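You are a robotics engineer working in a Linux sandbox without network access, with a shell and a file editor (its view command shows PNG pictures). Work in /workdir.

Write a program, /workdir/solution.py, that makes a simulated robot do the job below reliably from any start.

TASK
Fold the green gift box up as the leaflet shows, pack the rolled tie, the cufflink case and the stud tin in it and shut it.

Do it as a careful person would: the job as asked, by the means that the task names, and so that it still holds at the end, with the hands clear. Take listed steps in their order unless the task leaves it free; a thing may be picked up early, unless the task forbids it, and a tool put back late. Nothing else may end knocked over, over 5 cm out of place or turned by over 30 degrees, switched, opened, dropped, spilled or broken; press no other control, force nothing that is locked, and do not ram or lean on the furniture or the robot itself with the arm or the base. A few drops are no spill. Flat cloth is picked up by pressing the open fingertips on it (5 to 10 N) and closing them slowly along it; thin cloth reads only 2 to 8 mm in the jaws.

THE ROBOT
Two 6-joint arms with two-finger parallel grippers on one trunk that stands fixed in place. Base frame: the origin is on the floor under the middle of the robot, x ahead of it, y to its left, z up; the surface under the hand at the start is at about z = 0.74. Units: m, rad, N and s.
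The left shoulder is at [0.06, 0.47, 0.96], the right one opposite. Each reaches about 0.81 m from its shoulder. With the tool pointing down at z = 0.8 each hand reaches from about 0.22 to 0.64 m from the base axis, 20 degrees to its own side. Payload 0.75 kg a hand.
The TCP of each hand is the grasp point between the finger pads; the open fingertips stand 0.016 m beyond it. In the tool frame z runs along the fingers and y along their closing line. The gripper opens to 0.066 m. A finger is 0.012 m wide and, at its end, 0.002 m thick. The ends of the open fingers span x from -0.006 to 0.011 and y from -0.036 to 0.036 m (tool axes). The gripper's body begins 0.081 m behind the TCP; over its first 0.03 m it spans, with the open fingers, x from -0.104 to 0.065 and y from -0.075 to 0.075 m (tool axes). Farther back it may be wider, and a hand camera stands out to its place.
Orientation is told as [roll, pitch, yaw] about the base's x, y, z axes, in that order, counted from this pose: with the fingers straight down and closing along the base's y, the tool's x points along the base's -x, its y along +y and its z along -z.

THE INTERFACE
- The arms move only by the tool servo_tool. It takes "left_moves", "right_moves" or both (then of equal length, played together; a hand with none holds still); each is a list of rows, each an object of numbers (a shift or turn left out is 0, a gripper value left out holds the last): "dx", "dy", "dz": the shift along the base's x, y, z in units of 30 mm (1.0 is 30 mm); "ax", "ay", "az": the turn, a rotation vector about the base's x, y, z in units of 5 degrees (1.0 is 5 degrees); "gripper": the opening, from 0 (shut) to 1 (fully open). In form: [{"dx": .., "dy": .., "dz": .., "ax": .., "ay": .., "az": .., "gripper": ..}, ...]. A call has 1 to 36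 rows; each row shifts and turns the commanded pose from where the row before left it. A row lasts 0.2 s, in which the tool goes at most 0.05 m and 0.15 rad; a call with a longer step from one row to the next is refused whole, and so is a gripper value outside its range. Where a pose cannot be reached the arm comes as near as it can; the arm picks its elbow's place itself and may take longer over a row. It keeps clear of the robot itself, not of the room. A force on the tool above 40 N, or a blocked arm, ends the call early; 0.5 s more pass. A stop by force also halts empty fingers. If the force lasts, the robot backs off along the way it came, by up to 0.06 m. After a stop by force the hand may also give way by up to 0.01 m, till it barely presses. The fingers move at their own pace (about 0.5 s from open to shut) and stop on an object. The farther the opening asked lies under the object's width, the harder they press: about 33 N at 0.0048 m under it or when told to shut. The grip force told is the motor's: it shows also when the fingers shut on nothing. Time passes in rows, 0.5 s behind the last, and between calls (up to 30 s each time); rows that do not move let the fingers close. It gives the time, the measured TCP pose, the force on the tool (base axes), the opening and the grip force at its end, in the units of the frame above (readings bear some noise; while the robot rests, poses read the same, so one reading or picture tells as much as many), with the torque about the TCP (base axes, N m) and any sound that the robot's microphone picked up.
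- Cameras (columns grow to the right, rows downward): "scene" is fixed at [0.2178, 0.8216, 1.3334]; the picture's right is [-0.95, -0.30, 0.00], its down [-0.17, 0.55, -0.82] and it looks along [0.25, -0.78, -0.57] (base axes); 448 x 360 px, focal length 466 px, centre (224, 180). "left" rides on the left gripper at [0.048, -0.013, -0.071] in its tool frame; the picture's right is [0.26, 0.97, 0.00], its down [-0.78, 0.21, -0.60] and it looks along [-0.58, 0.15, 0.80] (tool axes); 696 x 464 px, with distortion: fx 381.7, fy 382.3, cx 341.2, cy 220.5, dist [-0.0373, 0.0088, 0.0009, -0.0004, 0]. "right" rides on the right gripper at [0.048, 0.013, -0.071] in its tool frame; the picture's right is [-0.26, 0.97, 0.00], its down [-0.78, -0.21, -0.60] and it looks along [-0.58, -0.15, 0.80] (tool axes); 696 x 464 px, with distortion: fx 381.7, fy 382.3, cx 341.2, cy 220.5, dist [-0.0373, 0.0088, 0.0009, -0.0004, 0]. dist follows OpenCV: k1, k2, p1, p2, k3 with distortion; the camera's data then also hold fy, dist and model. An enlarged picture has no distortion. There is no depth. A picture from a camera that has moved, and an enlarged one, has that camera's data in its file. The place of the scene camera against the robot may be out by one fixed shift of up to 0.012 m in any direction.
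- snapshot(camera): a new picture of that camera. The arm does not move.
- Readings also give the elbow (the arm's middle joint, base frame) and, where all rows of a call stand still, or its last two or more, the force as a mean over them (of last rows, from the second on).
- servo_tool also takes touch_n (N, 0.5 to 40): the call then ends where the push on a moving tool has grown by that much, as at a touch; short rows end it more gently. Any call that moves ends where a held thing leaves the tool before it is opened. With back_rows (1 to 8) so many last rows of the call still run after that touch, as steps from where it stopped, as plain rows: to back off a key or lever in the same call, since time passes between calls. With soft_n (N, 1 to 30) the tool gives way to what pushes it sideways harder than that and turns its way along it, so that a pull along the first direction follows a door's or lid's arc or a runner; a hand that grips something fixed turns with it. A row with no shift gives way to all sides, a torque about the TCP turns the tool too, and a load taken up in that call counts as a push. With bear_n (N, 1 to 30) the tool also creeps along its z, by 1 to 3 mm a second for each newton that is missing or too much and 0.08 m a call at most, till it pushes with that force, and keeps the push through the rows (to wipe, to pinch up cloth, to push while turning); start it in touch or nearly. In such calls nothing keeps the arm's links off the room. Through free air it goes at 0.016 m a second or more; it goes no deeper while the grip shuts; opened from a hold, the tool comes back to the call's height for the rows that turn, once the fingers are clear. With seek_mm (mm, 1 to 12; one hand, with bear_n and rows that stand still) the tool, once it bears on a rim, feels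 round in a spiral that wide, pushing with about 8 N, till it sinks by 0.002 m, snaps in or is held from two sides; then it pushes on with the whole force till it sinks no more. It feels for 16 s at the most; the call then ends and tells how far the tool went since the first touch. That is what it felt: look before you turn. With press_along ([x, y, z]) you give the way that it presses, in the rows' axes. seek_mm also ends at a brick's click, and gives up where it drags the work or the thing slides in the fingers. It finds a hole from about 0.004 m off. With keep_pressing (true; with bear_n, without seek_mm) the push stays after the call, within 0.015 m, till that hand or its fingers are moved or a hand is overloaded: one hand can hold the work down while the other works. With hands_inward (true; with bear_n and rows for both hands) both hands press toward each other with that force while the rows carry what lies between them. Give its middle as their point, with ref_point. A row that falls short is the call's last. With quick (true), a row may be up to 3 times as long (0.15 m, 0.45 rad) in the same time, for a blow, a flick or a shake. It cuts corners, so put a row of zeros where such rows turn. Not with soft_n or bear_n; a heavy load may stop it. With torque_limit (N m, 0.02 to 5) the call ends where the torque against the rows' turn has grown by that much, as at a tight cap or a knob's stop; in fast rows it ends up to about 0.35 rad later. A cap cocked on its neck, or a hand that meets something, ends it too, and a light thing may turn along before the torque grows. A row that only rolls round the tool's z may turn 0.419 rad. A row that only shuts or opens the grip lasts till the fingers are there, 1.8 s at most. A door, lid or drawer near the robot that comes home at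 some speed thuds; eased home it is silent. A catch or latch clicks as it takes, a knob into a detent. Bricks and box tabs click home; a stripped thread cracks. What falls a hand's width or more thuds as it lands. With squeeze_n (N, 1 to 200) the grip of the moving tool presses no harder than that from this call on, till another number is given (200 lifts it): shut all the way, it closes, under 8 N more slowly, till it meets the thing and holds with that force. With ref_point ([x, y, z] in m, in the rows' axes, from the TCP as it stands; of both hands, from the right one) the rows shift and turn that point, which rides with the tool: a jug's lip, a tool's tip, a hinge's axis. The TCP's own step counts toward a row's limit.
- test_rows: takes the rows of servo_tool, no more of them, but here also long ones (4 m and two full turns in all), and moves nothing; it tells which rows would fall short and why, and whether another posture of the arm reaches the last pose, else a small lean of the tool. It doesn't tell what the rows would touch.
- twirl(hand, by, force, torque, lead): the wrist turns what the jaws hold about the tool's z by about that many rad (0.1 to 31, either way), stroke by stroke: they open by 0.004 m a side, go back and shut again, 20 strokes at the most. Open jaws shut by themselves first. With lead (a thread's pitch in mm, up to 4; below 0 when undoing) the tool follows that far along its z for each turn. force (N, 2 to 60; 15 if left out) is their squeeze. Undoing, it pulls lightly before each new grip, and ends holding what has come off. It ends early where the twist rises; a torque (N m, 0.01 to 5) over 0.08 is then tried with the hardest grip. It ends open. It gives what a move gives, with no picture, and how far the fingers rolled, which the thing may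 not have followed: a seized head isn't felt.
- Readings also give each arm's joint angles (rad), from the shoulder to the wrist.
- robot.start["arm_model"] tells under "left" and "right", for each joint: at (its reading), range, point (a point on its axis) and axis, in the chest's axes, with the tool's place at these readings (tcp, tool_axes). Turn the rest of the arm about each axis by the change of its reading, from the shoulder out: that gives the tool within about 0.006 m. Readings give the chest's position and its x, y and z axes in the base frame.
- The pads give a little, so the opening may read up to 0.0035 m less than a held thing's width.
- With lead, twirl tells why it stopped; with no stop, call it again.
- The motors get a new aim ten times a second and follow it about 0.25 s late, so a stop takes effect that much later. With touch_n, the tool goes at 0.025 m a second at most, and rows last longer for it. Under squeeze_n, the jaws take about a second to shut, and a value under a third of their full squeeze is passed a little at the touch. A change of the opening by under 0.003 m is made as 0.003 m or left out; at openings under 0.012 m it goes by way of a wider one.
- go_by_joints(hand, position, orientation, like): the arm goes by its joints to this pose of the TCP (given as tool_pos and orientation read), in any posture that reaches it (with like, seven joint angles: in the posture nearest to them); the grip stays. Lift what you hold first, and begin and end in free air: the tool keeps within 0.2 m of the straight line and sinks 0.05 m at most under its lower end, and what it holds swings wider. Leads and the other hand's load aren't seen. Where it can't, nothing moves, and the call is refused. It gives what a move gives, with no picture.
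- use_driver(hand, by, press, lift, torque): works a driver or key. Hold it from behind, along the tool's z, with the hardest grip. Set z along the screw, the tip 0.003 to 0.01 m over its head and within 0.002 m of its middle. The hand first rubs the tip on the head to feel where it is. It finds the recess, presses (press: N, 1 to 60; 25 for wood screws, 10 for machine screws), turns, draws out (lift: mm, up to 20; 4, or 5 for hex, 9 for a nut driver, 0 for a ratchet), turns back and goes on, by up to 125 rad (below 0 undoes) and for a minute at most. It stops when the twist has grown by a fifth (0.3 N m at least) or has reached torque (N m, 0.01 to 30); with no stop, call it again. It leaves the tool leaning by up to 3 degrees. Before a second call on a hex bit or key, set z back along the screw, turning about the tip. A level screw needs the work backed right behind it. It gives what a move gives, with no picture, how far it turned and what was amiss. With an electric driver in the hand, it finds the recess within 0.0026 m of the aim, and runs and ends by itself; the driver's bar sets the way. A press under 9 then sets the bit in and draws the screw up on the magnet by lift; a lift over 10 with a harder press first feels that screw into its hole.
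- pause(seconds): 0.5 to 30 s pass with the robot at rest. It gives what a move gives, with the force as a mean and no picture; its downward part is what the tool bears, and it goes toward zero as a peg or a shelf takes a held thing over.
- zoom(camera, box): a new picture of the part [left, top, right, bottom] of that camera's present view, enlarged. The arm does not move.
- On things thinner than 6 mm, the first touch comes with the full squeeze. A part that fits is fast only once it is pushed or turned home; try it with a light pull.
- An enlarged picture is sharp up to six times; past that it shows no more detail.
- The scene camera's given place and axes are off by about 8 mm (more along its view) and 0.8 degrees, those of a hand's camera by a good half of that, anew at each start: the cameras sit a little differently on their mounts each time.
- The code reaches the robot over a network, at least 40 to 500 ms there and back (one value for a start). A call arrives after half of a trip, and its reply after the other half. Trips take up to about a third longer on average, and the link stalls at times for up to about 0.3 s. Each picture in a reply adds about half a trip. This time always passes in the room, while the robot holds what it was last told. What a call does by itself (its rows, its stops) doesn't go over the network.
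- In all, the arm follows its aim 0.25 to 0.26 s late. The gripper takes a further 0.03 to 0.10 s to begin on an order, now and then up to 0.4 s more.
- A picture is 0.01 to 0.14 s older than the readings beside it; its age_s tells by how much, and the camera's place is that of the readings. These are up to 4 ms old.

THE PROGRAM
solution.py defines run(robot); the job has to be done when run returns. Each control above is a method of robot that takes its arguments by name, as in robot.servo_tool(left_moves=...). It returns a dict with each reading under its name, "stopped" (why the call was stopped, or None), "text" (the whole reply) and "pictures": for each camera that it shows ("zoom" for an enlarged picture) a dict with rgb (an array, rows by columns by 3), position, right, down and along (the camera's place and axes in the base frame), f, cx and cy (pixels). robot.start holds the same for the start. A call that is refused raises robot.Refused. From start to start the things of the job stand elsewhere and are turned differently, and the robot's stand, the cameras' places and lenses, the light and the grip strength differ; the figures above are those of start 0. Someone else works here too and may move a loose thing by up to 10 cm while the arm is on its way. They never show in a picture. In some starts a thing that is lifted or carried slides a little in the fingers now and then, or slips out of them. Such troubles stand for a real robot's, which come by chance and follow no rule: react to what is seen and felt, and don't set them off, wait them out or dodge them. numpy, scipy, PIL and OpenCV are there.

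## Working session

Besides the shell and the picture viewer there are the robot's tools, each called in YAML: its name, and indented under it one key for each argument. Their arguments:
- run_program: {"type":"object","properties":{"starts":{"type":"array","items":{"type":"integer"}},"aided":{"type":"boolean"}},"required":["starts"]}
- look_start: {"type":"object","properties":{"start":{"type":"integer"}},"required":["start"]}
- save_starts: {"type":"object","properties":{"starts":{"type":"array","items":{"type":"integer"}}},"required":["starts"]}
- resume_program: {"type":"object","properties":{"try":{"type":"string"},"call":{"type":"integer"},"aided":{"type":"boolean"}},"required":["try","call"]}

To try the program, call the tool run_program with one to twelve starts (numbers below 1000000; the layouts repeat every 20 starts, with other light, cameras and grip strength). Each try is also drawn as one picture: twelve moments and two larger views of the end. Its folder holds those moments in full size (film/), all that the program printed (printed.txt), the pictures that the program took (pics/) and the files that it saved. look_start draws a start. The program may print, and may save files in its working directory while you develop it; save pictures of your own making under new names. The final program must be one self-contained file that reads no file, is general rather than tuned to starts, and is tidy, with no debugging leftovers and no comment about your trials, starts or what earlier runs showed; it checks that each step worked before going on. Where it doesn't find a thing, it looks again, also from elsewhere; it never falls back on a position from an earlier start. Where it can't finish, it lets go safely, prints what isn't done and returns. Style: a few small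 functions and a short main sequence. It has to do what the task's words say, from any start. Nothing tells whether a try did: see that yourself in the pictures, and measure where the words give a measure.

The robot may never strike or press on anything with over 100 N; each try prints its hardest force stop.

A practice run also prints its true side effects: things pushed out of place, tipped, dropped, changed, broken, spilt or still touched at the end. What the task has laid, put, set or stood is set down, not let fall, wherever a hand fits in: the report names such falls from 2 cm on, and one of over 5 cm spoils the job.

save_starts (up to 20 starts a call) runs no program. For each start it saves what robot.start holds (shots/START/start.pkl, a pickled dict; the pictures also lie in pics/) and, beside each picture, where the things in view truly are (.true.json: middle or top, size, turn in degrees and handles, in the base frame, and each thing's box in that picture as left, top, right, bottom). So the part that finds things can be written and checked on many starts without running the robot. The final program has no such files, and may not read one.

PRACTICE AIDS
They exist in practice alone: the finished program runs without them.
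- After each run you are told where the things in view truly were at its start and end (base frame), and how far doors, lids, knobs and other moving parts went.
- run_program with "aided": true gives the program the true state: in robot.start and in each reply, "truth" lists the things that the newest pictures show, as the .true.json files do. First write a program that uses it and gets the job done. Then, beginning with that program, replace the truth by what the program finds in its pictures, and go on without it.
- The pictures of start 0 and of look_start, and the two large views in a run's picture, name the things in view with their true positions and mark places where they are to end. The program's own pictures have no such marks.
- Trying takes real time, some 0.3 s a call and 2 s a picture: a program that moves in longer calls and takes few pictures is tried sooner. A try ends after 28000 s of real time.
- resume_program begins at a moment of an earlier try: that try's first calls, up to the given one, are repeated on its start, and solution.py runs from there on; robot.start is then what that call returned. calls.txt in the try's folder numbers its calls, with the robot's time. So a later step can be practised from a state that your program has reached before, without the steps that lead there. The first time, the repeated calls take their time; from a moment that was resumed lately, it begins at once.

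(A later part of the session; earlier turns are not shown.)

run_program:
  starts: [45,46,48,49,50,52,53,54,55,56,57,58]
  aided: true

```text
start 45: the program ran to its end; ended at 2103 s after 960 calls; force stops 0; side effects: none; picture: runs/081_start45/film.png
truly, at the start (base frame, m): green gift box middle [0.307, 0.114, 0.741], turned 0.0 degrees; rolled tie middle [0.408, -0.127, 0.757], turned -167.0 degrees; green gift box inside top [0.307, 0.115, 0.743], turned 0.0 degrees; cufflink case middle [0.324, -0.125, 0.753], turned 33.0 degrees; stud tin middle [0.499, 0.069, 0.751], turned -75.0 degrees; green gift box back wall middle [0.307, 0.219, 0.741], turned to -0.0 degrees (shut 90.0, open 0.0); green gift box right side middle [0.423, 0.115, 0.741], turned to 0.0 degrees (shut 90.0, open 0.0); green gift box inner wall middle [0.309, -0.047, 0.741], turned to 0.0 degrees (shut 90.0, open 0.0); green gift box front wall middle [0.308, 0.008, 0.741], turned to -0.0 degrees (shut 90.0, open 0.0); green gift box right back ear middle [0.422, 0.22, 0.741], turned to 0.0 degrees (shut 90.0, open 0.0); green gift box wall top middle [0.309, -0.02, 0.741], turned to -0.0 degrees (shut 90.0, open 0.0); green gift box left side middle [0.192, 0.113, 0.741], turned to 0.0 degrees (shut 90.0, open 0.0); green gift box right front ear middle [0.424, 0.007, 0.741], turned to -0.0 degrees (shut 90.0, open 0.0); green gift box left back ear middle [0.191, 0.218, 0.741], turned to 0.0 degrees (shut 90.0, open 0.0); green gift box left front ear middle [0.193, 0.005, 0.741], turned to -0.0 degrees (shut 90.0, open 0.0); green gift box lid middle [0.306, 0.32, 0.741], turned to 0.0 degrees (shut 90.0, open 0.0)
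truly, at the end (base frame, m): green gift box middle [0.351, -0.024, 0.741], turned -2.0 degrees; green gift box inside top [0.351, -0.022, 0.743], turned -2.0 degrees; green gift box wall top middle [0.349, -0.102, 0.79], turned to 83.3 degrees (shut 90.0, open 0.0); green gift box inner wall middle [0.349, -0.098, 0.767], turned to 95.8 degrees (shut 90.0, open 0.0); green gift box front wall middle [0.349, -0.105, 0.766], turned to 89.4 degrees (shut 90.0, open 0.0); green gift box lid flap middle [0.349, -0.094, 0.765], turned to 85.5 degrees (shut 90.0, open 0.0); green gift box lid middle [0.351, -0.016, 0.787], turned to 94.3 degrees (shut 90.0, open 0.0); green gift box left lid wing middle [0.264, -0.017, 0.769], turned to 90.8 degrees (shut 90.0, open 0.0); green gift box left side middle [0.259, -0.021, 0.766], turned to 89.6 degrees (shut 90.0, open 0.0); green gift box right lid wing middle [0.437, -0.021, 0.769], turned to 94.6 degrees (shut 90.0, open 0.0); green gift box left back ear middle [0.289, 0.057, 0.766], turned to 89.4 degrees (shut 90.0, open 0.0); green gift box right side middle [0.442, -0.026, 0.766], turned to 90.7 degrees (shut 90.0, open 0.0); green gift box back wall middle [0.353, 0.059, 0.766], turned to 87.5 degrees (shut 90.0, open 0.0); box leaflet middle [0.676, 0.154, 0.873], turned -99.0 degrees
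truly, parts that move: green gift box back wall turns from 90 (shut) to 0 (open) degrees: -0 at the start, -1.4 to 90.6 on the way, 87.5 at the end; green gift box right side turns from 90 (shut) to 0 (open) degrees: 0 at the start, 0 to 151.2 on the way, 90.7 at the end; green gift box inner wall turns from 90 (shut) to 0 (open) degrees: 0 at the start, 0 to 109 on the way, 95.8 at the end; green gift box front wall turns from 90 (shut) to 0 (open) degrees: -0 at the start, -1.7 to 90.5 on the way, 89.4 at the end; green gift box right back ear turns from 90 (shut) to 0 (open) degrees: 0 at the start, -41.4 to 172 on the way, 89.5 at the end; green gift box wall top turns from 90 (shut) to 0 (open) degrees: -0 at the start, -0.2 to 93.7 on the way, 83.3 at the end; green gift box left side turns from 90 (shut) to 0 (open) degrees: 0 at the start, 0 to 152.3 on the way, 89.6 at the end; green gift box right front ear turns from 90 (shut) to 0 (open) degrees: -0 at the start, -41.4 to 154.3 on the way, 89.6 at the end

start 46: the program ran to its end; ended at 1971 s after 916 calls; force stops 0; side effects: none; picture: runs/081_start46/film.png
truly, at the start (base frame, m): green gift box middle [0.473, 0.122, 0.741], turned -1.0 degrees; rolled tie middle [0.324, -0.146, 0.757], turned -1.0 degrees; green gift box inside top [0.473, 0.123, 0.743], turned -1.0 degrees; cufflink case middle [0.642, -0.108, 0.753], turned 80.0 degrees; stud tin middle [0.308, -0.042, 0.751], turned 98.0 degrees; green gift box left side middle [0.357, 0.123, 0.741], turned to 0.0 degrees (shut 90.0, open 0.0); green gift box left back ear middle [0.359, 0.228, 0.741], turned to 0.0 degrees (shut 90.0, open 0.0); green gift box left front ear middle [0.356, 0.016, 0.741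], turned to -0.0 degrees (shut 90.0, open 0.0); green gift box back wall middle [0.474, 0.227, 0.741], turned to -0.0 degrees (shut 90.0, open 0.0); green gift box inner wall middle [0.471, -0.038, 0.741], turned to 0.0 degrees (shut 90.0, open 0.0); green gift box left lid wing middle [0.37, 0.332, 0.741], turned to 0.0 degrees (shut 90.0, open 0.0); green gift box wall top middle [0.471, -0.012, 0.741], turned to -0.0 degrees (shut 90.0, open 0.0); green gift box front wall middle [0.471, 0.016, 0.741], turned to -0.0 degrees (shut 90.0, open 0.0); green gift box lid middle [0.476, 0.328, 0.741], turned to 0.0 degrees (shut 90.0, open 0.0); green gift box right side middle [0.588, 0.12, 0.741], turned to 0.0 degrees (shut 90.0, open 0.0); green gift box right back ear middle [0.59, 0.225, 0.741], turned to 0.0 degrees (shut 90.0, open 0.0)
truly, at the end (base frame, m): green gift box middle [0.342, -0.031, 0.741], turned -1.0 degrees; green gift box inside top [0.343, -0.029, 0.743], turned -1.0 degrees; green gift box wall top middle [0.341, -0.109, 0.79], turned to 84.2 degrees (shut 90.0, open 0.0); green gift box front wall middle [0.341, -0.113, 0.766], turned to 89.4 degrees (shut 90.0, open 0.0); green gift box inner wall middle [0.341, -0.106, 0.767], turned to 94.9 degrees (shut 90.0, open 0.0); green gift box lid flap middle [0.341, -0.101, 0.767], turned to 86.0 degrees (shut 90.0, open 0.0); green gift box lid middle [0.343, -0.024, 0.788], turned to 93.7 degrees (shut 90.0, open 0.0); green gift box left lid wing middle [0.256, -0.025, 0.769], turned to 91.9 degrees (shut 90.0, open 0.0); green gift box left side middle [0.251, -0.029, 0.766], turned to 89.5 degrees (shut 90.0, open 0.0); green gift box right lid wing middle [0.428, -0.028, 0.769], turned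 to 94.0 degrees (shut 90.0, open 0.0); green gift box left back ear middle [0.279, 0.049, 0.766], turned to 89.4 degrees (shut 90.0, open 0.0); green gift box right side middle [0.434, -0.032, 0.766], turned to 89.5 degrees (shut 90.0, open 0.0); green gift box back wall middle [0.344, 0.052, 0.766], turned to 87.5 degrees (shut 90.0, open 0.0)
truly, parts that move: green gift box left side turns from 90 (shut) to 0 (open) degrees: 0 at the start, 0 to 151.1 on the way, 89.5 at the end; green gift box left back ear turns from 90 (shut) to 0 (open) degrees: 0 at the start, -41.4 to 172 on the way, 89.4 at the end; green gift box left front ear turns from 90 (shut) to 0 (open) degrees: -0 at the start, -41.5 to 153.9 on the way, 89.6 at the end; green gift box back wall turns from 90 (shut) to 0 (open) degrees: -0 at the start, -2.5 to 90.6 on the way, 87.5 at the end; green gift box inner wall turns from 90 (shut) to 0 (open) degrees: 0 at the start, -0.9 to 108.1 on the way, 94.9 at the end; green gift box left lid wing turns from 90 (shut) to 0 (open) degrees: 0 at the start, 0 to 172 on the way, 91.9 at the end; green gift box wall top turns from 90 (shut) to 0 (open) degrees: -0 at the start, -0.9 to 91.1 on the way, 84.2 at the end; green gift box front wall turns from 90 (shut) to 0 (open) degrees: -0 at the start, -1.3 to 91.8 on the way, 89.4 at the end

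start 48: the program ran to its end; ended at 2261 s after 965 calls; force stops 0; side effects: none; picture: runs/081_start48/film.png
truly, at the start (base frame, m): green gift box middle [0.263, 0.197, 0.741], turned -17.0 degrees; rolled tie middle [0.433, -0.012, 0.757], turned 162.0 degrees; green gift box inside top [0.264, 0.199, 0.743], turned -17.0 degrees; cufflink case middle [0.282, -0.244, 0.753], turned 85.0 degrees; stud tin middle [0.274, -0.05, 0.751], turned -7.0 degrees; green gift box right back ear middle [0.404, 0.265, 0.741], turned to 0.0 degrees (shut 90.0, open 0.0); green gift box right side middle [0.374, 0.164, 0.741], turned to 0.0 degrees (shut 90.0, open 0.0); green gift box right lid wing middle [0.424, 0.368, 0.741], turned to 0.0 degrees (shut 90.0, open 0.0); box leaflet middle [0.673, 0.247, 0.873], turned -82.0 degrees; green gift box back wall middle [0.293, 0.298, 0.741], turned to -0.0 degrees (shut 90.0, open 0.0); green gift box right front ear middle [0.344, 0.061, 0.741], turned to -0.0 degrees (shut 90.0, open 0.0); green gift box lid middle [0.322, 0.395, 0.741], turned to 0.0 degrees (shut 90.0, open 0.0); green gift box inner wall middle [0.218, 0.044, 0.741], turned to 0.0 degrees (shut 90.0, open 0.0); green gift box wall top middle [0.226, 0.069, 0.741], turned to -0.0 degrees (shut 90.0, open 0.0); green gift box front wall middle [0.233, 0.096, 0.741], turned to -0.0 degrees (shut 90.0, open 0.0); green gift box left back ear middle [0.183, 0.331, 0.741], turned to 0.0 degrees (shut 90.0, open 0.0)
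truly, at the end (base frame, m): green gift box middle [0.346, -0.027, 0.741], turned -2.0 degrees; green gift box inside top [0.346, -0.025, 0.743], turned -2.0 degrees; green gift box wall top middle [0.343, -0.105, 0.79], turned to 85.9 degrees (shut 90.0, open 0.0); green gift box front wall middle [0.343, -0.109, 0.766], turned to 89.4 degrees (shut 90.0, open 0.0); green gift box inner wall middle [0.343, -0.102, 0.766], turned to 93.3 degrees (shut 90.0, open 0.0); green gift box lid middle [0.346, -0.02, 0.786], turned to 94.9 degrees (shut 90.0, open 0.0); green gift box lid flap middle [0.343, -0.097, 0.763], turned to 84.8 degrees (shut 90.0, open 0.0); green gift box left lid wing middle [0.26, -0.019, 0.768], turned to 92.4 degrees (shut 90.0, open 0.0); green gift box left side middle [0.254, -0.024, 0.766], turned to 90.6 degrees (shut 90.0, open 0.0); green gift box right lid wing middle [0.431, -0.025, 0.768], turned to 95.3 degrees (shut 90.0, open 0.0); green gift box left back ear middle [0.284, 0.054, 0.765], turned to 89.5 degrees (shut 90.0, open 0.0); green gift box right side middle [0.437, -0.03, 0.766], turned to 91.0 degrees (shut 90.0, open 0.0); green gift box back wall middle [0.348, 0.056, 0.766], turned to 87.5 degrees (shut 90.0, open 0.0); box leaflet middle [0.673, 0.247, 0.873], turned -82.0 degrees
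truly, parts that move: green gift box right back ear turns from 90 (shut) to 0 (open) degrees: 0 at the start, -48.1 to 172 on the way, 89.5 at the end; green gift box right side turns from 90 (shut) to 0 (open) degrees: 0 at the start, 0 to 152.8 on the way, 91 at the end; green gift box right lid wing turns from 90 (shut) to 0 (open) degrees: 0 at the start, 0 to 172 on the way, 95.3 at the end; green gift box back wall turns from 90 (shut) to 0 (open) degrees: -0 at the start, -2.1 to 90.7 on the way, 87.5 at the end; green gift box right front ear turns from 90 (shut) to 0 (open) degrees: -0 at the start, -48.2 to 151.9 on the way, 89.6 at the end; green gift box lid turns from 90 (shut) to 0 (open) degrees: 0 at the start, -1.5 to 94.9 on the way, 94.9 at the end; green gift box inner wall turns from 90 (shut) to 0 (open) degrees: 0 at the start, -0.8 to 103.1 on the way, 93.3 at the end; green gift box wall top turns from 90 (shut) to 0 (open) degrees: -0 at the start, -0.6 to 97 on the way, 85.9 at the end

start 49: the program ran to its end; ended at 2265 s after 1003 calls; force stops 0; side effects: none; picture: runs/081_start49/film.png
truly, at the start (base frame, m): green gift box middle [0.46, 0.109, 0.741], turned -7.0 degrees; rolled tie middle [0.639, -0.176, 0.757], turned 177.0 degrees; green gift box inside top [0.46, 0.111, 0.743], turned -7.0 degrees; cufflink case middle [0.596, -0.091, 0.753], turned -97.0 degrees; stud tin middle [0.397, -0.125, 0.751], turned -120.0 degrees; green gift box left side middle [0.345, 0.123, 0.741], turned to 0.0 degrees (shut 90.0, open 0.0); green gift box left front ear middle [0.332, 0.016, 0.741], turned to -0.0 degrees (shut 90.0, open 0.0); green gift box left back ear middle [0.358, 0.227, 0.741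], turned to 0.0 degrees (shut 90.0, open 0.0); green gift box front wall middle [0.447, 0.004, 0.741], turned to -0.0 degrees (shut 90.0, open 0.0); green gift box back wall middle [0.472, 0.214, 0.741], turned to -0.0 degrees (shut 90.0, open 0.0); green gift box wall top middle [0.444, -0.023, 0.741], turned to -0.0 degrees (shut 90.0, open 0.0); green gift box inner wall middle [0.441, -0.05, 0.741], turned to 0.0 degrees (shut 90.0, open 0.0); green gift box left lid wing middle [0.38, 0.329, 0.741], turned to 0.0 degrees (shut 90.0, open 0.0); green gift box right side middle [0.575, 0.095, 0.741], turned to 0.0 degrees (shut 90.0, open 0.0); green gift box lid middle [0.484, 0.314, 0.741], turned to 0.0 degrees (shut 90.0, open 0.0); green gift box right front ear middle [0.562, -0.012, 0.741], turned to -0.0 degrees (shut 90.0, open 0.0)
truly, at the end (base frame, m): green gift box middle [0.345, -0.035, 0.741], turned -1.0 degrees; green gift box inside top [0.345, -0.033, 0.743], turned -1.0 degrees; green gift box wall top middle [0.343, -0.113, 0.79], turned to 84.2 degrees (shut 90.0, open 0.0); green gift box inner wall middle [0.343, -0.109, 0.767], turned to 94.9 degrees (shut 90.0, open 0.0); green gift box front wall middle [0.343, -0.116, 0.766], turned to 89.4 degrees (shut 90.0, open 0.0); green gift box lid middle [0.345, -0.028, 0.786], turned to 94.3 degrees (shut 90.0, open 0.0); green gift box lid flap middle [0.343, -0.105, 0.763], turned to 85.5 degrees (shut 90.0, open 0.0); green gift box left lid wing middle [0.259, -0.028, 0.768], turned to 91.8 degrees (shut 90.0, open 0.0); green gift box left side middle [0.253, -0.032, 0.766], turned to 89.6 degrees (shut 90.0, open 0.0); green gift box right lid wing middle [0.43, -0.032, 0.768],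 turned to 96.1 degrees (shut 90.0, open 0.0); green gift box left back ear middle [0.282, 0.045, 0.766], turned to 90.9 degrees (shut 90.0, open 0.0); green gift box right side middle [0.436, -0.037, 0.766], turned to 91.1 degrees (shut 90.0, open 0.0); green gift box back wall middle [0.347, 0.048, 0.766], turned to 88.2 degrees (shut 90.0, open 0.0); box leaflet middle [0.715, 0.285, 0.873], turned -92.0 degrees
truly, parts that move: green gift box left side turns from 90 (shut) to 0 (open) degrees: 0 at the start, 0 to 153.5 on the way, 89.6 at the end; green gift box left front ear turns from 90 (shut) to 0 (open) degrees: -0 at the start, -50.3 to 150.1 on the way, 89.6 at the end; green gift box left back ear turns from 90 (shut) to 0 (open) degrees: 0 at the start, -50.3 to 172 on the way, 90.9 at the end; green gift box front wall turns from 90 (shut) to 0 (open) degrees: -0 at the start, -1.3 to 90.5 on the way, 89.4 at the end; green gift box back wall turns from 90 (shut) to 0 (open) degrees: -0 at the start, -1.6 to 90.7 on the way, 88.2 at the end; green gift box wall top turns from 90 (shut) to 0 (open) degrees: -0 at the start, -0.7 to 95.2 on the way, 84.2 at the end; green gift box inner wall turns from 90 (shut) to 0 (open) degrees: 0 at the start, -0.6 to 109.9 on the way, 94.9 at the end; green gift box left lid wing turns from 90 (shut) to 0 (open) degrees: 0 at the start, 0 to 172 on the way, 91.8 at the end

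start 50: the program ran to its end; ended at 1973 s after 924 calls; force stops 0; side effects: none; picture: runs/081_start50/film.png
truly, at the start (base frame, m): green gift box middle [0.285, 0.053, 0.741], turned 15.0 degrees; rolled tie middle [0.419, -0.175, 0.757], turned 17.0 degrees; green gift box inside top [0.285, 0.054, 0.743], turned 15.0 degrees; cufflink case middle [0.298, -0.247, 0.753], turned -149.0 degrees; stud tin middle [0.474, -0.268, 0.751], turned -149.0 degrees; green gift box right side middle [0.397, 0.083, 0.741], turned to 0.0 degrees (shut 90.0, open 0.0); green gift box right front ear middle [0.424, -0.021, 0.741], turned to -0.0 degrees (shut 90.0, open 0.0); green gift box front wall middle [0.312, -0.049, 0.741], turned to -0.0 degrees (shut 90.0, open 0.0); green gift box wall top middle [0.32, -0.076, 0.741], turned to -0.0 degrees (shut 90.0, open 0.0); green gift box right back ear middle [0.369, 0.184, 0.741], turned to 0.0 degrees (shut 90.0, open 0.0); green gift box back wall middle [0.257, 0.155, 0.741], turned to -0.0 degrees (shut 90.0, open 0.0); green gift box inner wall middle [0.327, -0.102, 0.741], turned to 0.0 degrees (shut 90.0, open 0.0); green gift box left side middle [0.173, 0.023, 0.741], turned to 0.0 degrees (shut 90.0, open 0.0); green gift box left front ear middle [0.201, -0.081, 0.741], turned to -0.0 degrees (shut 90.0, open 0.0); green gift box right lid wing middle [0.332, 0.282, 0.741], turned to 0.0 degrees (shut 90.0, open 0.0); green gift box lid middle [0.231, 0.252, 0.741], turned to 0.0 degrees (shut 90.0, open 0.0)
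truly, at the end (base frame, m): green gift box middle [0.342, -0.027, 0.741], turned 0.0 degrees; green gift box inside top [0.342, -0.026, 0.743], turned 0.0 degrees; green gift box wall top middle [0.342, -0.106, 0.79], turned to 86.1 degrees (shut 90.0, open 0.0); green gift box front wall middle [0.342, -0.109, 0.766], turned to 89.4 degrees (shut 90.0, open 0.0); green gift box inner wall middle [0.342, -0.102, 0.766], turned to 93.0 degrees (shut 90.0, open 0.0); green gift box lid flap middle [0.342, -0.098, 0.766], turned to 85.7 degrees (shut 90.0, open 0.0); green gift box lid middle [0.342, -0.02, 0.787], turned to 94.0 degrees (shut 90.0, open 0.0); green gift box left lid wing middle [0.256, -0.023, 0.769], turned to 91.5 degrees (shut 90.0, open 0.0); green gift box left side middle [0.251, -0.027, 0.766], turned to 91.3 degrees (shut 90.0, open 0.0); green gift box right lid wing middle [0.428, -0.023, 0.769], turned to 94.1 degrees (shut 90.0, open 0.0); green gift box right side middle [0.434, -0.028, 0.766], turned to 89.4 degrees (shut 90.0, open 0.0); green gift box back wall middle [0.343, 0.055, 0.766], turned to 87.5 degrees (shut 90.0, open 0.0)
truly, parts that move: green gift box right side turns from 90 (shut) to 0 (open) degrees: 0 at the start, 0 to 148.8 on the way, 89.4 at the end; green gift box right front ear turns from 90 (shut) to 0 (open) degrees: -0 at the start, -33 to 150 on the way, 89.6 at the end; green gift box front wall turns from 90 (shut) to 0 (open) degrees: -0 at the start, -1 to 91 on the way, 89.4 at the end; green gift box wall top turns from 90 (shut) to 0 (open) degrees: -0 at the start, -0.3 to 96.6 on the way, 86.1 at the end; green gift box right back ear turns from 90 (shut) to 0 (open) degrees: 0 at the start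, -33 to 172 on the way, 89.4 at the end; green gift box back wall turns from 90 (shut) to 0 (open) degrees: -0 at the start, -3.4 to 90.6 on the way, 87.5 at the end; green gift box inner wall turns from 90 (shut) to 0 (open) degrees: 0 at the start, 0 to 102.7 on the way, 93 at the end; green gift box left side turns from 90 (shut) to 0 (open) degrees: 0 at the start, 0 to 153.1 on the way, 91.3 at the end

start 52: the program ran to its end; ended at 2481 s after 1116 calls; force stops 2, the hardest at 40 N; side effects: none; picture: runs/081_start52/film.png
truly, at the start (base frame, m): green gift box middle [0.432, 0.249, 0.741], turned -34.0 degrees; rolled tie middle [0.534, -0.144, 0.757], turned 32.0 degrees; green gift box inside top [0.433, 0.25, 0.743], turned -34.0 degrees; cufflink case middle [0.521, 0.031, 0.753], turned -154.0 degrees; stud tin middle [0.383, -0.005, 0.751], turned 47.0 degrees; green gift box left side middle [0.336, 0.314, 0.741], turned to 0.0 degrees (shut 90.0, open 0.0); green gift box front wall middle [0.373, 0.161, 0.741], turned to -0.0 degrees (shut 90.0, open 0.0); green gift box left front ear middle [0.276, 0.225, 0.741], turned to -0.0 degrees (shut 90.0, open 0.0); green gift box back wall middle [0.492, 0.336, 0.741], turned to -0.0 degrees (shut 90.0, open 0.0); green gift box wall top middle [0.358, 0.139, 0.741], turned to -0.0 degrees (shut 90.0, open 0.0); green gift box left back ear middle [0.396, 0.401, 0.741], turned to 0.0 degrees (shut 90.0, open 0.0); green gift box inner wall middle [0.343, 0.116, 0.741], turned to 0.0 degrees (shut 90.0, open 0.0); green gift box right side middle [0.528, 0.184, 0.741], turned to 0.0 degrees (shut 90.0, open 0.0); green gift box right front ear middle [0.468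, 0.095, 0.741], turned to -0.0 degrees (shut 90.0, open 0.0); green gift box right back ear middle [0.587, 0.271, 0.741], turned to 0.0 degrees (shut 90.0, open 0.0); green gift box lid middle [0.548, 0.42, 0.741], turned to 0.0 degrees (shut 90.0, open 0.0)
truly, at the end (base frame, m): green gift box middle [0.337, -0.028, 0.741], turned -1.0 degrees; green gift box inside top [0.337, -0.026, 0.743], turned -1.0 degrees; green gift box wall top middle [0.337, -0.107, 0.79], turned to 85.9 degrees (shut 90.0, open 0.0); green gift box front wall middle [0.337, -0.11, 0.766], turned to 89.4 degrees (shut 90.0, open 0.0); green gift box inner wall middle [0.337, -0.103, 0.766], turned to 93.2 degrees (shut 90.0, open 0.0); green gift box lid flap middle [0.337, -0.098, 0.764], turned to 85.1 degrees (shut 90.0, open 0.0); green gift box lid middle [0.337, -0.021, 0.787], turned to 94.6 degrees (shut 90.0, open 0.0); green gift box left lid wing middle [0.251, -0.023, 0.768], turned to 91.7 degrees (shut 90.0, open 0.0); green gift box left side middle [0.246, -0.027, 0.766], turned to 89.5 degrees (shut 90.0, open 0.0); green gift box right lid wing middle [0.423, -0.024, 0.768], turned to 94.5 degrees (shut 90.0, open 0.0); green gift box left back ear middle [0.274, 0.051, 0.766], turned to 89.6 degrees (shut 90.0, open 0.0); green gift box right side middle [0.429, -0.029, 0.766], turned to 89.7 degrees (shut 90.0, open 0.0); green gift box back wall middle [0.338, 0.054, 0.766], turned to 87.5 degrees (shut 90.0, open 0.0)
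truly, parts that move: green gift box left side turns from 90 (shut) to 0 (open) degrees: 0 at the start, 0 to 152.7 on the way, 89.5 at the end; green gift box front wall turns from 90 (shut) to 0 (open) degrees: -0 at the start, -1.4 to 90.8 on the way, 89.4 at the end; green gift box left front ear turns from 90 (shut) to 0 (open) degrees: -0 at the start, -47.2 to 157.7 on the way, 89.6 at the end; green gift box back wall turns from 90 (shut) to 0 (open) degrees: -0 at the start, -2.8 to 90.7 on the way, 87.5 at the end; green gift box wall top turns from 90 (shut) to 0 (open) degrees: -0 at the start, -0.9 to 97.4 on the way, 85.9 at the end; green gift box left back ear turns from 90 (shut) to 0 (open) degrees: 0 at the start, -47.1 to 172 on the way, 89.6 at the end; green gift box inner wall turns from 90 (shut) to 0 (open) degrees: 0 at the start, -0.9 to 104 on the way, 93.2 at the end; green gift box right side turns from 90 (shut) to 0 (open) degrees: 0 at the start, 0 to 151.4 on the way, 89.7 at the end

start 53: the program ran to its end; ended at 2215 s after 961 calls; force stops 2, the hardest at 40 N; side effects: none; picture: runs/081_start53/film.png
truly, at the start (base frame, m): green gift box middle [0.366, 0.203, 0.741], turned -5.0 degrees; rolled tie middle [0.296, -0.08, 0.757], turned 169.0 degrees; green gift box inside top [0.367, 0.205, 0.743], turned -5.0 degrees; cufflink case middle [0.533, -0.142, 0.753], turned -122.0 degrees; stud tin middle [0.428, -0.066, 0.751], turned -105.0 degrees; green gift box inner wall middle [0.352, 0.044, 0.741], turned to 0.0 degrees (shut 90.0, open 0.0); green gift box wall top middle [0.354, 0.071, 0.741], turned to -0.0 degrees (shut 90.0, open 0.0); green gift box front wall middle [0.357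, 0.098, 0.741], turned to -0.0 degrees (shut 90.0, open 0.0); green gift box left side middle [0.251, 0.214, 0.741], turned to 0.0 degrees (shut 90.0, open 0.0); green gift box left front ear middle [0.242, 0.107, 0.741], turned to -0.0 degrees (shut 90.0, open 0.0); green gift box right front ear middle [0.472, 0.086, 0.741], turned to -0.0 degrees (shut 90.0, open 0.0); green gift box back wall middle [0.376, 0.309, 0.741], turned to -0.0 degrees (shut 90.0, open 0.0); green gift box left back ear middle [0.261, 0.319, 0.741], turned to 0.0 degrees (shut 90.0, open 0.0); green gift box right side middle [0.482, 0.193, 0.741], turned to 0.0 degrees (shut 90.0, open 0.0); green gift box right back ear middle [0.491, 0.298, 0.741], turned to 0.0 degrees (shut 90.0, open 0.0); green gift box lid middle [0.385, 0.409, 0.741], turned to 0.0 degrees (shut 90.0, open 0.0)
truly, at the end (base frame, m): green gift box middle [0.34, -0.028, 0.741], turned -1.0 degrees; green gift box wall top middle [0.339, -0.107, 0.79], turned to 86.4 degrees (shut 90.0, open 0.0); green gift box lid flap middle [0.339, -0.099, 0.767], turned to 86.2 degrees (shut 90.0, open 0.0); green gift box front wall middle [0.339, -0.11, 0.766], turned to 89.4 degrees (shut 90.0, open 0.0); green gift box inner wall middle [0.339, -0.103, 0.766], turned to 92.7 degrees (shut 90.0, open 0.0); green gift box lid middle [0.34, -0.021, 0.788], turned to 93.5 degrees (shut 90.0, open 0.0); green gift box left lid wing middle [0.254, -0.023, 0.77], turned to 92.0 degrees (shut 90.0, open 0.0); green gift box left side middle [0.248, -0.027, 0.766], turned to 89.4 degrees (shut 90.0, open 0.0); green gift box right lid wing middle [0.426, -0.025, 0.77], turned to 94.6 degrees (shut 90.0, open 0.0); green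 gift box left back ear middle [0.276, 0.051, 0.766], turned to 89.5 degrees (shut 90.0, open 0.0); green gift box right side middle [0.431, -0.029, 0.766], turned to 91.5 degrees (shut 90.0, open 0.0); green gift box back wall middle [0.341, 0.054, 0.766], turned to 87.4 degrees (shut 90.0, open 0.0)
truly, parts that move: green gift box inner wall turns from 90 (shut) to 0 (open) degrees: 0 at the start, -0.4 to 105 on the way, 92.7 at the end; green gift box wall top turns from 90 (shut) to 0 (open) degrees: -0 at the start, -0.5 to 94.2 on the way, 86.4 at the end; green gift box front wall turns from 90 (shut) to 0 (open) degrees: -0 at the start, -1.1 to 90.6 on the way, 89.4 at the end; green gift box left side turns from 90 (shut) to 0 (open) degrees: 0 at the start, 0 to 153.1 on the way, 89.4 at the end; green gift box left front ear turns from 90 (shut) to 0 (open) degrees: -0 at the start, -48.9 to 151.7 on the way, 89.6 at the end; green gift box right front ear turns from 90 (shut) to 0 (open) degrees: -0 at the start, -50.8 to 153.8 on the way, 89.6 at the end; green gift box back wall turns from 90 (shut) to 0 (open) degrees: -0 at the start, -1.7 to 90.7 on the way, 87.4 at the end; green gift box left back ear turns from 90 (shut) to 0 (open) degrees: 0 at the start, -48.9 to 172 on the way, 89.5 at the end

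start 54: the program ran to its end; ended at 2652 s after 1064 calls; force stops 1, the hardest at 40 N; side effects: none; picture: runs/081_start54/film.png
truly, at the start (base frame, m): green gift box middle [0.406, 0.202, 0.741], turned 12.0 degrees; rolled tie middle [0.4, -0.277, 0.757], turned 110.0 degrees; green gift box inside top [0.405, 0.203, 0.743], turned 12.0 degrees; cufflink case middle [0.321, -0.09, 0.753], turned -158.0 degrees; stud tin middle [0.525, -0.029, 0.751], turned 73.0 degrees; green gift box left side middle [0.292, 0.178, 0.741], turned to 0.0 degrees (shut 90.0, open 0.0); green gift box front wall middle [0.427, 0.098, 0.741], turned to -0.0 degrees (shut 90.0, open 0.0); green gift box back wall middle [0.384, 0.305, 0.741], turned to -0.0 degrees (shut 90.0, open 0.0); green gift box wall top middle [0.433, 0.071, 0.741], turned to -0.0 degrees (shut 90.0, open 0.0); green gift box left front ear middle [0.314, 0.073, 0.741], turned to -0.0 degrees (shut 90.0, open 0.0); green gift box left back ear middle [0.271, 0.281, 0.741], turned to 0.0 degrees (shut 90.0, open 0.0); green gift box right side middle [0.519, 0.225, 0.741], turned to 0.0 degrees (shut 90.0, open 0.0); green gift box inner wall middle [0.438, 0.045, 0.741], turned to 0.0 degrees (shut 90.0, open 0.0); green gift box right front ear middle [0.541, 0.12, 0.741], turned to -0.0 degrees (shut 90.0, open 0.0); green gift box right back ear middle [0.497, 0.328, 0.741], turned to 0.0 degrees (shut 90.0, open 0.0); green gift box lid middle [0.364, 0.404, 0.741], turned to 0.0 degrees (shut 90.0, open 0.0)
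truly, at the end (base frame, m): green gift box middle [0.346, -0.028, 0.741], turned 0.0 degrees; green gift box inside top [0.346, -0.027, 0.743], turned 0.0 degrees; green gift box wall top middle [0.345, -0.107, 0.79], turned to 86.3 degrees (shut 90.0, open 0.0); green gift box front wall middle [0.345, -0.11, 0.766], turned to 89.4 degrees (shut 90.0, open 0.0); green gift box inner wall middle [0.345, -0.103, 0.766], turned to 92.8 degrees (shut 90.0, open 0.0); green gift box lid middle [0.346, -0.021, 0.786], turned to 94.9 degrees (shut 90.0, open 0.0); green gift box lid flap middle [0.345, -0.099, 0.763], turned to 84.8 degrees (shut 90.0, open 0.0); green gift box left lid wing middle [0.26, -0.023, 0.768], turned to 93.6 degrees (shut 90.0, open 0.0); green gift box left side middle [0.255, -0.028, 0.766], turned to 90.8 degrees (shut 90.0, open 0.0); green gift box left back ear middle [0.282, 0.051, 0.765], turned to 89.6 degrees (shut 90.0, open 0.0); green gift box right lid wing middle [0.431, -0.024, 0.768], turned to 96.3 degrees (shut 90.0, open 0.0); green gift box right side middle [0.437, -0.029, 0.766], turned to 90.2 degrees (shut 90.0, open 0.0); green gift box back wall middle [0.347, 0.054, 0.766], turned to 87.6 degrees (shut 90.0, open 0.0); box leaflet middle [0.679, 0.191, 0.873], turned -88.0 degrees
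truly, parts that move: green gift box left side turns from 90 (shut) to 0 (open) degrees: 0 at the start, 0 to 154.7 on the way, 90.8 at the end; green gift box front wall turns from 90 (shut) to 0 (open) degrees: -0 at the start, -1 to 90.5 on the way, 89.4 at the end; green gift box back wall turns from 90 (shut) to 0 (open) degrees: -0 at the start, -1.4 to 90.7 on the way, 87.6 at the end; green gift box wall top turns from 90 (shut) to 0 (open) degrees: -0 at the start, -0.3 to 97.3 on the way, 86.3 at the end; green gift box left front ear turns from 90 (shut) to 0 (open) degrees: -0 at the start, -54.2 to 154.9 on the way, 89.6 at the end; green gift box left back ear turns from 90 (shut) to 0 (open) degrees: 0 at the start, -54.2 to 172 on the way, 89.6 at the end; green gift box right side turns from 90 (shut) to 0 (open) degrees: 0 at the start, 0 to 148.7 on the way, 90.2 at the end; green gift box inner wall turns from 90 (shut) to 0 (open) degrees: 0 at the start, 0 to 104.9 on the way, 92.8 at the end

start 55: the program ran to its end; ended at 2054 s after 968 calls; force stops 1, the hardest at 40 N; side effects: none; picture: runs/081_start55/film.png
truly, at the start (base frame, m): green gift box middle [0.362, 0.115, 0.741], turned -4.0 degrees; rolled tie middle [0.285, -0.236, 0.757], turned -16.0 degrees; green gift box inside top [0.362, 0.117, 0.743], turned -4.0 degrees; cufflink case middle [0.443, -0.204, 0.753], turned 88.0 degrees; stud tin middle [0.591, -0.056, 0.751], turned 103.0 degrees; green gift box left side middle [0.246, 0.124, 0.741], turned to 0.0 degrees (shut 90.0, open 0.0); green gift box back wall middle [0.369, 0.221, 0.741], turned to -0.0 degrees (shut 90.0, open 0.0); green gift box front wall middle [0.354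, 0.01, 0.741], turned to -0.0 degrees (shut 90.0, open 0.0); green gift box left back ear middle [0.254, 0.228, 0.741], turned to 0.0 degrees (shut 90.0, open 0.0); green gift box right side middle [0.477, 0.107, 0.741], turned to 0.0 degrees (shut 90.0, open 0.0); green gift box wall top middle [0.352, -0.018, 0.741], turned to -0.0 degrees (shut 90.0, open 0.0); green gift box left front ear middle [0.239, 0.016, 0.741], turned to -0.0 degrees (shut 90.0, open 0.0); green gift box inner wall middle [0.35, -0.044, 0.741], turned to 0.0 degrees (shut 90.0, open 0.0); green gift box right back ear middle [0.484, 0.212, 0.741], turned to 0.0 degrees (shut 90.0, open 0.0); green gift box right front ear middle [0.469, 0.0, 0.741], turned to -0.0 degrees (shut 90.0, open 0.0); green gift box lid middle [0.376, 0.321, 0.741], turned to 0.0 degrees (shut 90.0, open 0.0)
truly, at the end (base frame, m): green gift box middle [0.343, -0.033, 0.741], turned -1.0 degrees; green gift box inside top [0.343, -0.031, 0.743], turned -1.0 degrees; green gift box wall top middle [0.342, -0.111, 0.79], turned to 86.3 degrees (shut 90.0, open 0.0); green gift box front wall middle [0.342, -0.115, 0.766], turned to 89.4 degrees (shut 90.0, open 0.0); green gift box inner wall middle [0.342, -0.107, 0.766], turned to 92.8 degrees (shut 90.0, open 0.0); green gift box lid middle [0.343, -0.026, 0.787], turned to 94.4 degrees (shut 90.0, open 0.0); green gift box lid flap middle [0.342, -0.103, 0.765], turned to 85.3 degrees (shut 90.0, open 0.0); green gift box left lid wing middle [0.256, -0.027, 0.768], turned to 90.3 degrees (shut 90.0, open 0.0); green gift box left side middle [0.252, -0.032, 0.766], turned to 90.9 degrees (shut 90.0, open 0.0); green gift box right lid wing middle [0.428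, -0.029, 0.768], turned to 94.0 degrees (shut 90.0, open 0.0); green gift box right side middle [0.434, -0.034, 0.766], turned to 90.2 degrees (shut 90.0, open 0.0); green gift box back wall middle [0.344, 0.05, 0.766], turned to 87.5 degrees (shut 90.0, open 0.0); box leaflet middle [0.697, 0.213, 0.873], turned -91.0 degrees
truly, parts that move: green gift box left side turns from 90 (shut) to 0 (open) degrees: 0 at the start, 0 to 151.9 on the way, 90.9 at the end; green gift box back wall turns from 90 (shut) to 0 (open) degrees: -0 at the start, -2 to 90.6 on the way, 87.5 at the end; green gift box front wall turns from 90 (shut) to 0 (open) degrees: -0 at the start, -0.9 to 90.6 on the way, 89.4 at the end; green gift box left back ear turns from 90 (shut) to 0 (open) degrees: 0 at the start, -44.4 to 172 on the way, 89.6 at the end; green gift box right side turns from 90 (shut) to 0 (open) degrees: 0 at the start, 0 to 149 on the way, 90.2 at the end; green gift box wall top turns from 90 (shut) to 0 (open) degrees: -0 at the start, -0.6 to 93.5 on the way, 86.3 at the end; green gift box left front ear turns from 90 (shut) to 0 (open) degrees: -0 at the start, -44.5 to 155.1 on the way, 89.6 at the end; green gift box inner wall turns from 90 (shut) to 0 (open) degrees: 0 at the start, -0.6 to 105.9 on the way, 92.8 at the end

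start 56: the program ran to its end; ended at 2250 s after 981 calls; force stops 0; side effects: none; picture: runs/081_start56/film.png
truly, at the start (base frame, m): green gift box middle [0.436, 0.073, 0.741], turned 25.0 degrees; rolled tie middle [0.393, -0.344, 0.757], turned -24.0 degrees; green gift box inside top [0.435, 0.074, 0.743], turned 25.0 degrees; cufflink case middle [0.594, -0.264, 0.753], turned 153.0 degrees; stud tin middle [0.505, -0.241, 0.751], turned -154.0 degrees; green gift box left side middle [0.332, 0.023, 0.741], turned to 0.0 degrees (shut 90.0, open 0.0); green gift box left back ear middle [0.287, 0.118, 0.741], turned to 0.0 degrees (shut 90.0, open 0.0); green gift box back wall middle [0.391, 0.168, 0.741], turned to -0.0 degrees (shut 90.0, open 0.0); green gift box left front ear middle [0.378, -0.074, 0.741], turned to -0.0 degrees (shut 90.0, open 0.0); green gift box front wall middle [0.481, -0.023, 0.741], turned to -0.0 degrees (shut 90.0, open 0.0); green gift box left lid wing middle [0.251, 0.216, 0.741], turned to 0.0 degrees (shut 90.0, open 0.0); green gift box wall top middle [0.493, -0.048, 0.741], turned to -0.0 degrees (shut 90.0, open 0.0); green gift box lid middle [0.348, 0.259, 0.741], turned to -0.0 degrees (shut 90.0, open 0.0); green gift box right side middle [0.541, 0.122, 0.741], turned to 0.0 degrees (shut 90.0, open 0.0); green gift box inner wall middle [0.505, -0.072, 0.741], turned to -0.0 degrees (shut 90.0, open 0.0); green gift box right back ear middle [0.495, 0.217, 0.741], turned to 0.0 degrees (shut 90.0, open 0.0)
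truly, at the end (base frame, m): green gift box middle [0.347, -0.023, 0.741], turned 0.0 degrees; green gift box inside top [0.347, -0.021, 0.743], turned 0.0 degrees; green gift box wall top middle [0.348, -0.101, 0.79], turned to 85.5 degrees (shut 90.0, open 0.0); green gift box front wall middle [0.348, -0.105, 0.766], turned to 89.4 degrees (shut 90.0, open 0.0); green gift box inner wall middle [0.348, -0.097, 0.766], turned to 93.6 degrees (shut 90.0, open 0.0); green gift box lid middle [0.347, -0.016, 0.787], turned to 94.2 degrees (shut 90.0, open 0.0); green gift box lid flap middle [0.348, -0.093, 0.765], turned to 85.5 degrees (shut 90.0, open 0.0); green gift box left lid wing middle [0.261, -0.019, 0.769], turned to 91.8 degrees (shut 90.0, open 0.0); green gift box left side middle [0.256, -0.023, 0.766], turned to 89.9 degrees (shut 90.0, open 0.0); green gift box right lid wing middle [0.432, -0.018, 0.769], turned to 95.7 degrees (shut 90.0, open 0.0); green gift box left back ear middle [0.282, 0.055, 0.765], turned to 90.3 degrees (shut 90.0, open 0.0); green gift box right side middle [0.439, -0.022, 0.766], turned to 89.9 degrees (shut 90.0, open 0.0); green gift box back wall middle [0.347, 0.06, 0.766], turned to 87.5 degrees (shut 90.0, open 0.0)
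truly, parts that move: green gift box left side turns from 90 (shut) to 0 (open) degrees: 0 at the start, 0 to 152.5 on the way, 89.9 at the end; green gift box left back ear turns from 90 (shut) to 0 (open) degrees: 0 at the start, -46.8 to 172 on the way, 90.3 at the end; green gift box back wall turns from 90 (shut) to 0 (open) degrees: -0 at the start, -3.4 to 90.7 on the way, 87.5 at the end; green gift box left front ear turns from 90 (shut) to 0 (open) degrees: -0 at the start, -46.9 to 151.6 on the way, 89.6 at the end; green gift box front wall turns from 90 (shut) to 0 (open) degrees: -0 at the start, -1.3 to 91 on the way, 89.4 at the end; green gift box left lid wing turns from 90 (shut) to 0 (open) degrees: 0 at the start, 0 to 172 on the way, 91.8 at the end; green gift box wall top turns from 90 (shut) to 0 (open) degrees: -0 at the start, -0.3 to 97.4 on the way, 85.5 at the end; green gift box lid turns from 90 (shut) to 0 (open) degrees: -0 at the start, -1.3 to 94.2 on the way, 94.2 at the end

start 57: the program ran to its end; ended at 2540 s after 978 calls; force stops 0; side effects: none; picture: runs/081_start57/film.png
truly, at the start (base frame, m): green gift box middle [0.424, 0.057, 0.741], turned -27.0 degrees; rolled tie middle [0.582, -0.137, 0.757], turned 149.0 degrees; green gift box inside top [0.424, 0.058, 0.743], turned -27.0 degrees; cufflink case middle [0.634, -0.302, 0.753], turned -48.0 degrees; stud tin middle [0.429, -0.207, 0.751], turned -61.0 degrees; green gift box left side middle [0.321, 0.11, 0.741], turned to 0.0 degrees (shut 90.0, open 0.0); green gift box left front ear middle [0.272, 0.015, 0.741], turned to -0.0 degrees (shut 90.0, open 0.0); green gift box front wall middle [0.375, -0.037, 0.741],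 turned to -0.0 degrees (shut 90.0, open 0.0); green gift box left back ear middle [0.37, 0.204, 0.741], turned to 0.0 degrees (shut 90.0, open 0.0); green gift box wall top middle [0.362, -0.061, 0.741], turned to -0.0 degrees (shut 90.0, open 0.0); green gift box back wall middle [0.472, 0.151, 0.741], turned to -0.0 degrees (shut 90.0, open 0.0); green gift box inner wall middle [0.35, -0.085, 0.741], turned to 0.0 degrees (shut 90.0, open 0.0); green gift box right side middle [0.526, 0.003, 0.741], turned to 0.0 degrees (shut 90.0, open 0.0); green gift box right front ear middle [0.477, -0.092, 0.741], turned to -0.0 degrees (shut 90.0, open 0.0); green gift box right back ear middle [0.575, 0.097, 0.741], turned to 0.0 degrees (shut 90.0, open 0.0); green gift box left lid wing middle [0.427, 0.291, 0.741], turned to 0.0 degrees (shut 90.0, open 0.0)
truly, at the end (base frame, m): green gift box middle [0.341, -0.03, 0.741], turned -2.0 degrees; green gift box inside top [0.341, -0.028, 0.743], turned -2.0 degrees; green gift box wall top middle [0.337, -0.108, 0.79], turned to 87.1 degrees (shut 90.0, open 0.0); green gift box front wall middle [0.337, -0.111, 0.766], turned to 89.4 degrees (shut 90.0, open 0.0); green gift box inner wall middle [0.337, -0.104, 0.766], turned to 92.1 degrees (shut 90.0, open 0.0); green gift box lid flap middle [0.338, -0.1, 0.763], turned to 84.8 degrees (shut 90.0, open 0.0); green gift box lid middle [0.341, -0.023, 0.786], turned to 94.9 degrees (shut 90.0, open 0.0); green gift box left lid wing middle [0.255, -0.021, 0.768], turned to 92.9 degrees (shut 90.0, open 0.0); green gift box left side middle [0.249, -0.026, 0.766], turned to 90.5 degrees (shut 90.0, open 0.0); green gift box right lid wing middle [0.426, -0.028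, 0.768], turned to 96.4 degrees (shut 90.0, open 0.0); green gift box left back ear middle [0.28, 0.051, 0.765], turned to 89.6 degrees (shut 90.0, open 0.0); green gift box right side middle [0.432, -0.033, 0.766], turned to 90.7 degrees (shut 90.0, open 0.0); green gift box back wall middle [0.344, 0.053, 0.766], turned to 87.6 degrees (shut 90.0, open 0.0)
truly, parts that move: green gift box left side turns from 90 (shut) to 0 (open) degrees: 0 at the start, 0 to 155 on the way, 90.5 at the end; green gift box left front ear turns from 90 (shut) to 0 (open) degrees: -0 at the start, -55.5 to 152.3 on the way, 89.6 at the end; green gift box front wall turns from 90 (shut) to 0 (open) degrees: -0 at the start, -1.9 to 91.1 on the way, 89.4 at the end; green gift box left back ear turns from 90 (shut) to 0 (open) degrees: 0 at the start, -55.4 to 172 on the way, 89.6 at the end; green gift box wall top turns from 90 (shut) to 0 (open) degrees: -0 at the start, -0.3 to 97.2 on the way, 87.1 at the end; green gift box back wall turns from 90 (shut) to 0 (open) degrees: -0 at the start, -1.6 to 90.7 on the way, 87.6 at the end; green gift box inner wall turns from 90 (shut) to 0 (open) degrees: 0 at the start, 0 to 102.2 on the way, 92.1 at the end; green gift box right side turns from 90 (shut) to 0 (open) degrees: 0 at the start, 0 to 148.6 on the way, 90.7 at the end

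start 58: the program ran to its end; ended at 1859 s after 868 calls; force stops 0; side effects: none; picture: runs/081_start58/film.png
truly, at the start (base frame, m): green gift box middle [0.387, 0.006, 0.741], turned -13.0 degrees; rolled tie middle [0.572, -0.323, 0.757], turned 171.0 degrees; green gift box inside top [0.387, 0.007, 0.743], turned -13.0 degrees; cufflink case middle [0.317, -0.36, 0.753], turned 135.0 degrees; stud tin middle [0.565, -0.128, 0.751], turned -126.0 degrees; green gift box left side middle [0.274, 0.033, 0.741], turned to 0.0 degrees (shut 90.0, open 0.0); green gift box left back ear middle [0.299, 0.135, 0.741], turned to 0.0 degrees (shut 90.0, open 0.0); green gift box left front ear middle [0.25, -0.072, 0.741], turned to -0.0 degrees (shut 90.0, open 0.0); green gift box back wall middle [0.411, 0.109, 0.741], turned to -0.0 degrees (shut 90.0, open 0.0); green gift box inner wall middle [0.35, -0.15, 0.741], turned to 0.0 degrees (shut 90.0, open 0.0); green gift box front wall middle [0.362, -0.097, 0.741], turned to -0.0 degrees (shut 90.0, open 0.0); green gift box wall top middle [0.356, -0.124, 0.741], turned to -0.0 degrees (shut 90.0, open 0.0); green gift box left lid wing middle [0.333, 0.234, 0.741], turned to 0.0 degrees (shut 90.0, open 0.0); green gift box lid middle [0.434, 0.207, 0.741], turned to 0.0 degrees (shut 90.0, open 0.0); green gift box right side middle [0.499, -0.021, 0.741], turned to 0.0 degrees (shut 90.0, open 0.0); green gift box right front ear middle [0.474, -0.125, 0.741], turned to -0.0 degrees (shut 90.0, open 0.0)
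truly, at the end (base frame, m): green gift box middle [0.343, -0.027, 0.741], turned 0.0 degrees; green gift box inside top [0.343, -0.025, 0.743], turned 0.0 degrees; green gift box wall top middle [0.343, -0.105, 0.79], turned to 85.1 degrees (shut 90.0, open 0.0); green gift box lid flap middle [0.343, -0.097, 0.767], turned to 86.4 degrees (shut 90.0, open 0.0); green gift box front wall middle [0.343, -0.109, 0.766], turned to 89.4 degrees (shut 90.0, open 0.0); green gift box inner wall middle [0.343, -0.101, 0.766], turned to 94.0 degrees (shut 90.0, open 0.0); green gift box lid middle [0.343, -0.02, 0.788], turned to 93.3 degrees (shut 90.0, open 0.0); green gift box left lid wing middle [0.257, -0.022, 0.77], turned to 90.6 degrees (shut 90.0, open 0.0); green gift box left side middle [0.252, -0.026, 0.766], turned to 89.9 degrees (shut 90.0, open 0.0); green gift box left back ear middle [0.279, 0.052, 0.766], turned to 89.5 degrees (shut 90.0, open 0.0); green gift box right side middle [0.435, -0.027, 0.766], turned to 89.3 degrees (shut 90.0, open 0.0); green gift box back wall middle [0.344, 0.056, 0.766], turned to 87.6 degrees (shut 90.0, open 0.0)
truly, parts that move: green gift box left side turns from 90 (shut) to 0 (open) degrees: 0 at the start, 0 to 153 on the way, 89.9 at the end; green gift box left back ear turns from 90 (shut) to 0 (open) degrees: 0 at the start, -48.1 to 172 on the way, 89.5 at the end; green gift box left front ear turns from 90 (shut) to 0 (open) degrees: -0 at the start, -48.1 to 153.8 on the way, 89.6 at the end; green gift box back wall turns from 90 (shut) to 0 (open) degrees: -0 at the start, -3.2 to 90.7 on the way, 87.6 at the end; green gift box inner wall turns from 90 (shut) to 0 (open) degrees: 0 at the start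, -0.4 to 104.8 on the way, 94 at the end; green gift box front wall turns from 90 (shut) to 0 (open) degrees: -0 at the start, -0.9 to 90.5 on the way, 89.4 at the end; green gift box wall top turns from 90 (shut) to 0 (open) degrees: -0 at the start, -0.3 to 97 on the way, 85.1 at the end; green gift box left lid wing turns from 90 (shut) to 0 (open) degrees: 0 at the start, 0 to 172 on the way, 90.6 at the end
```

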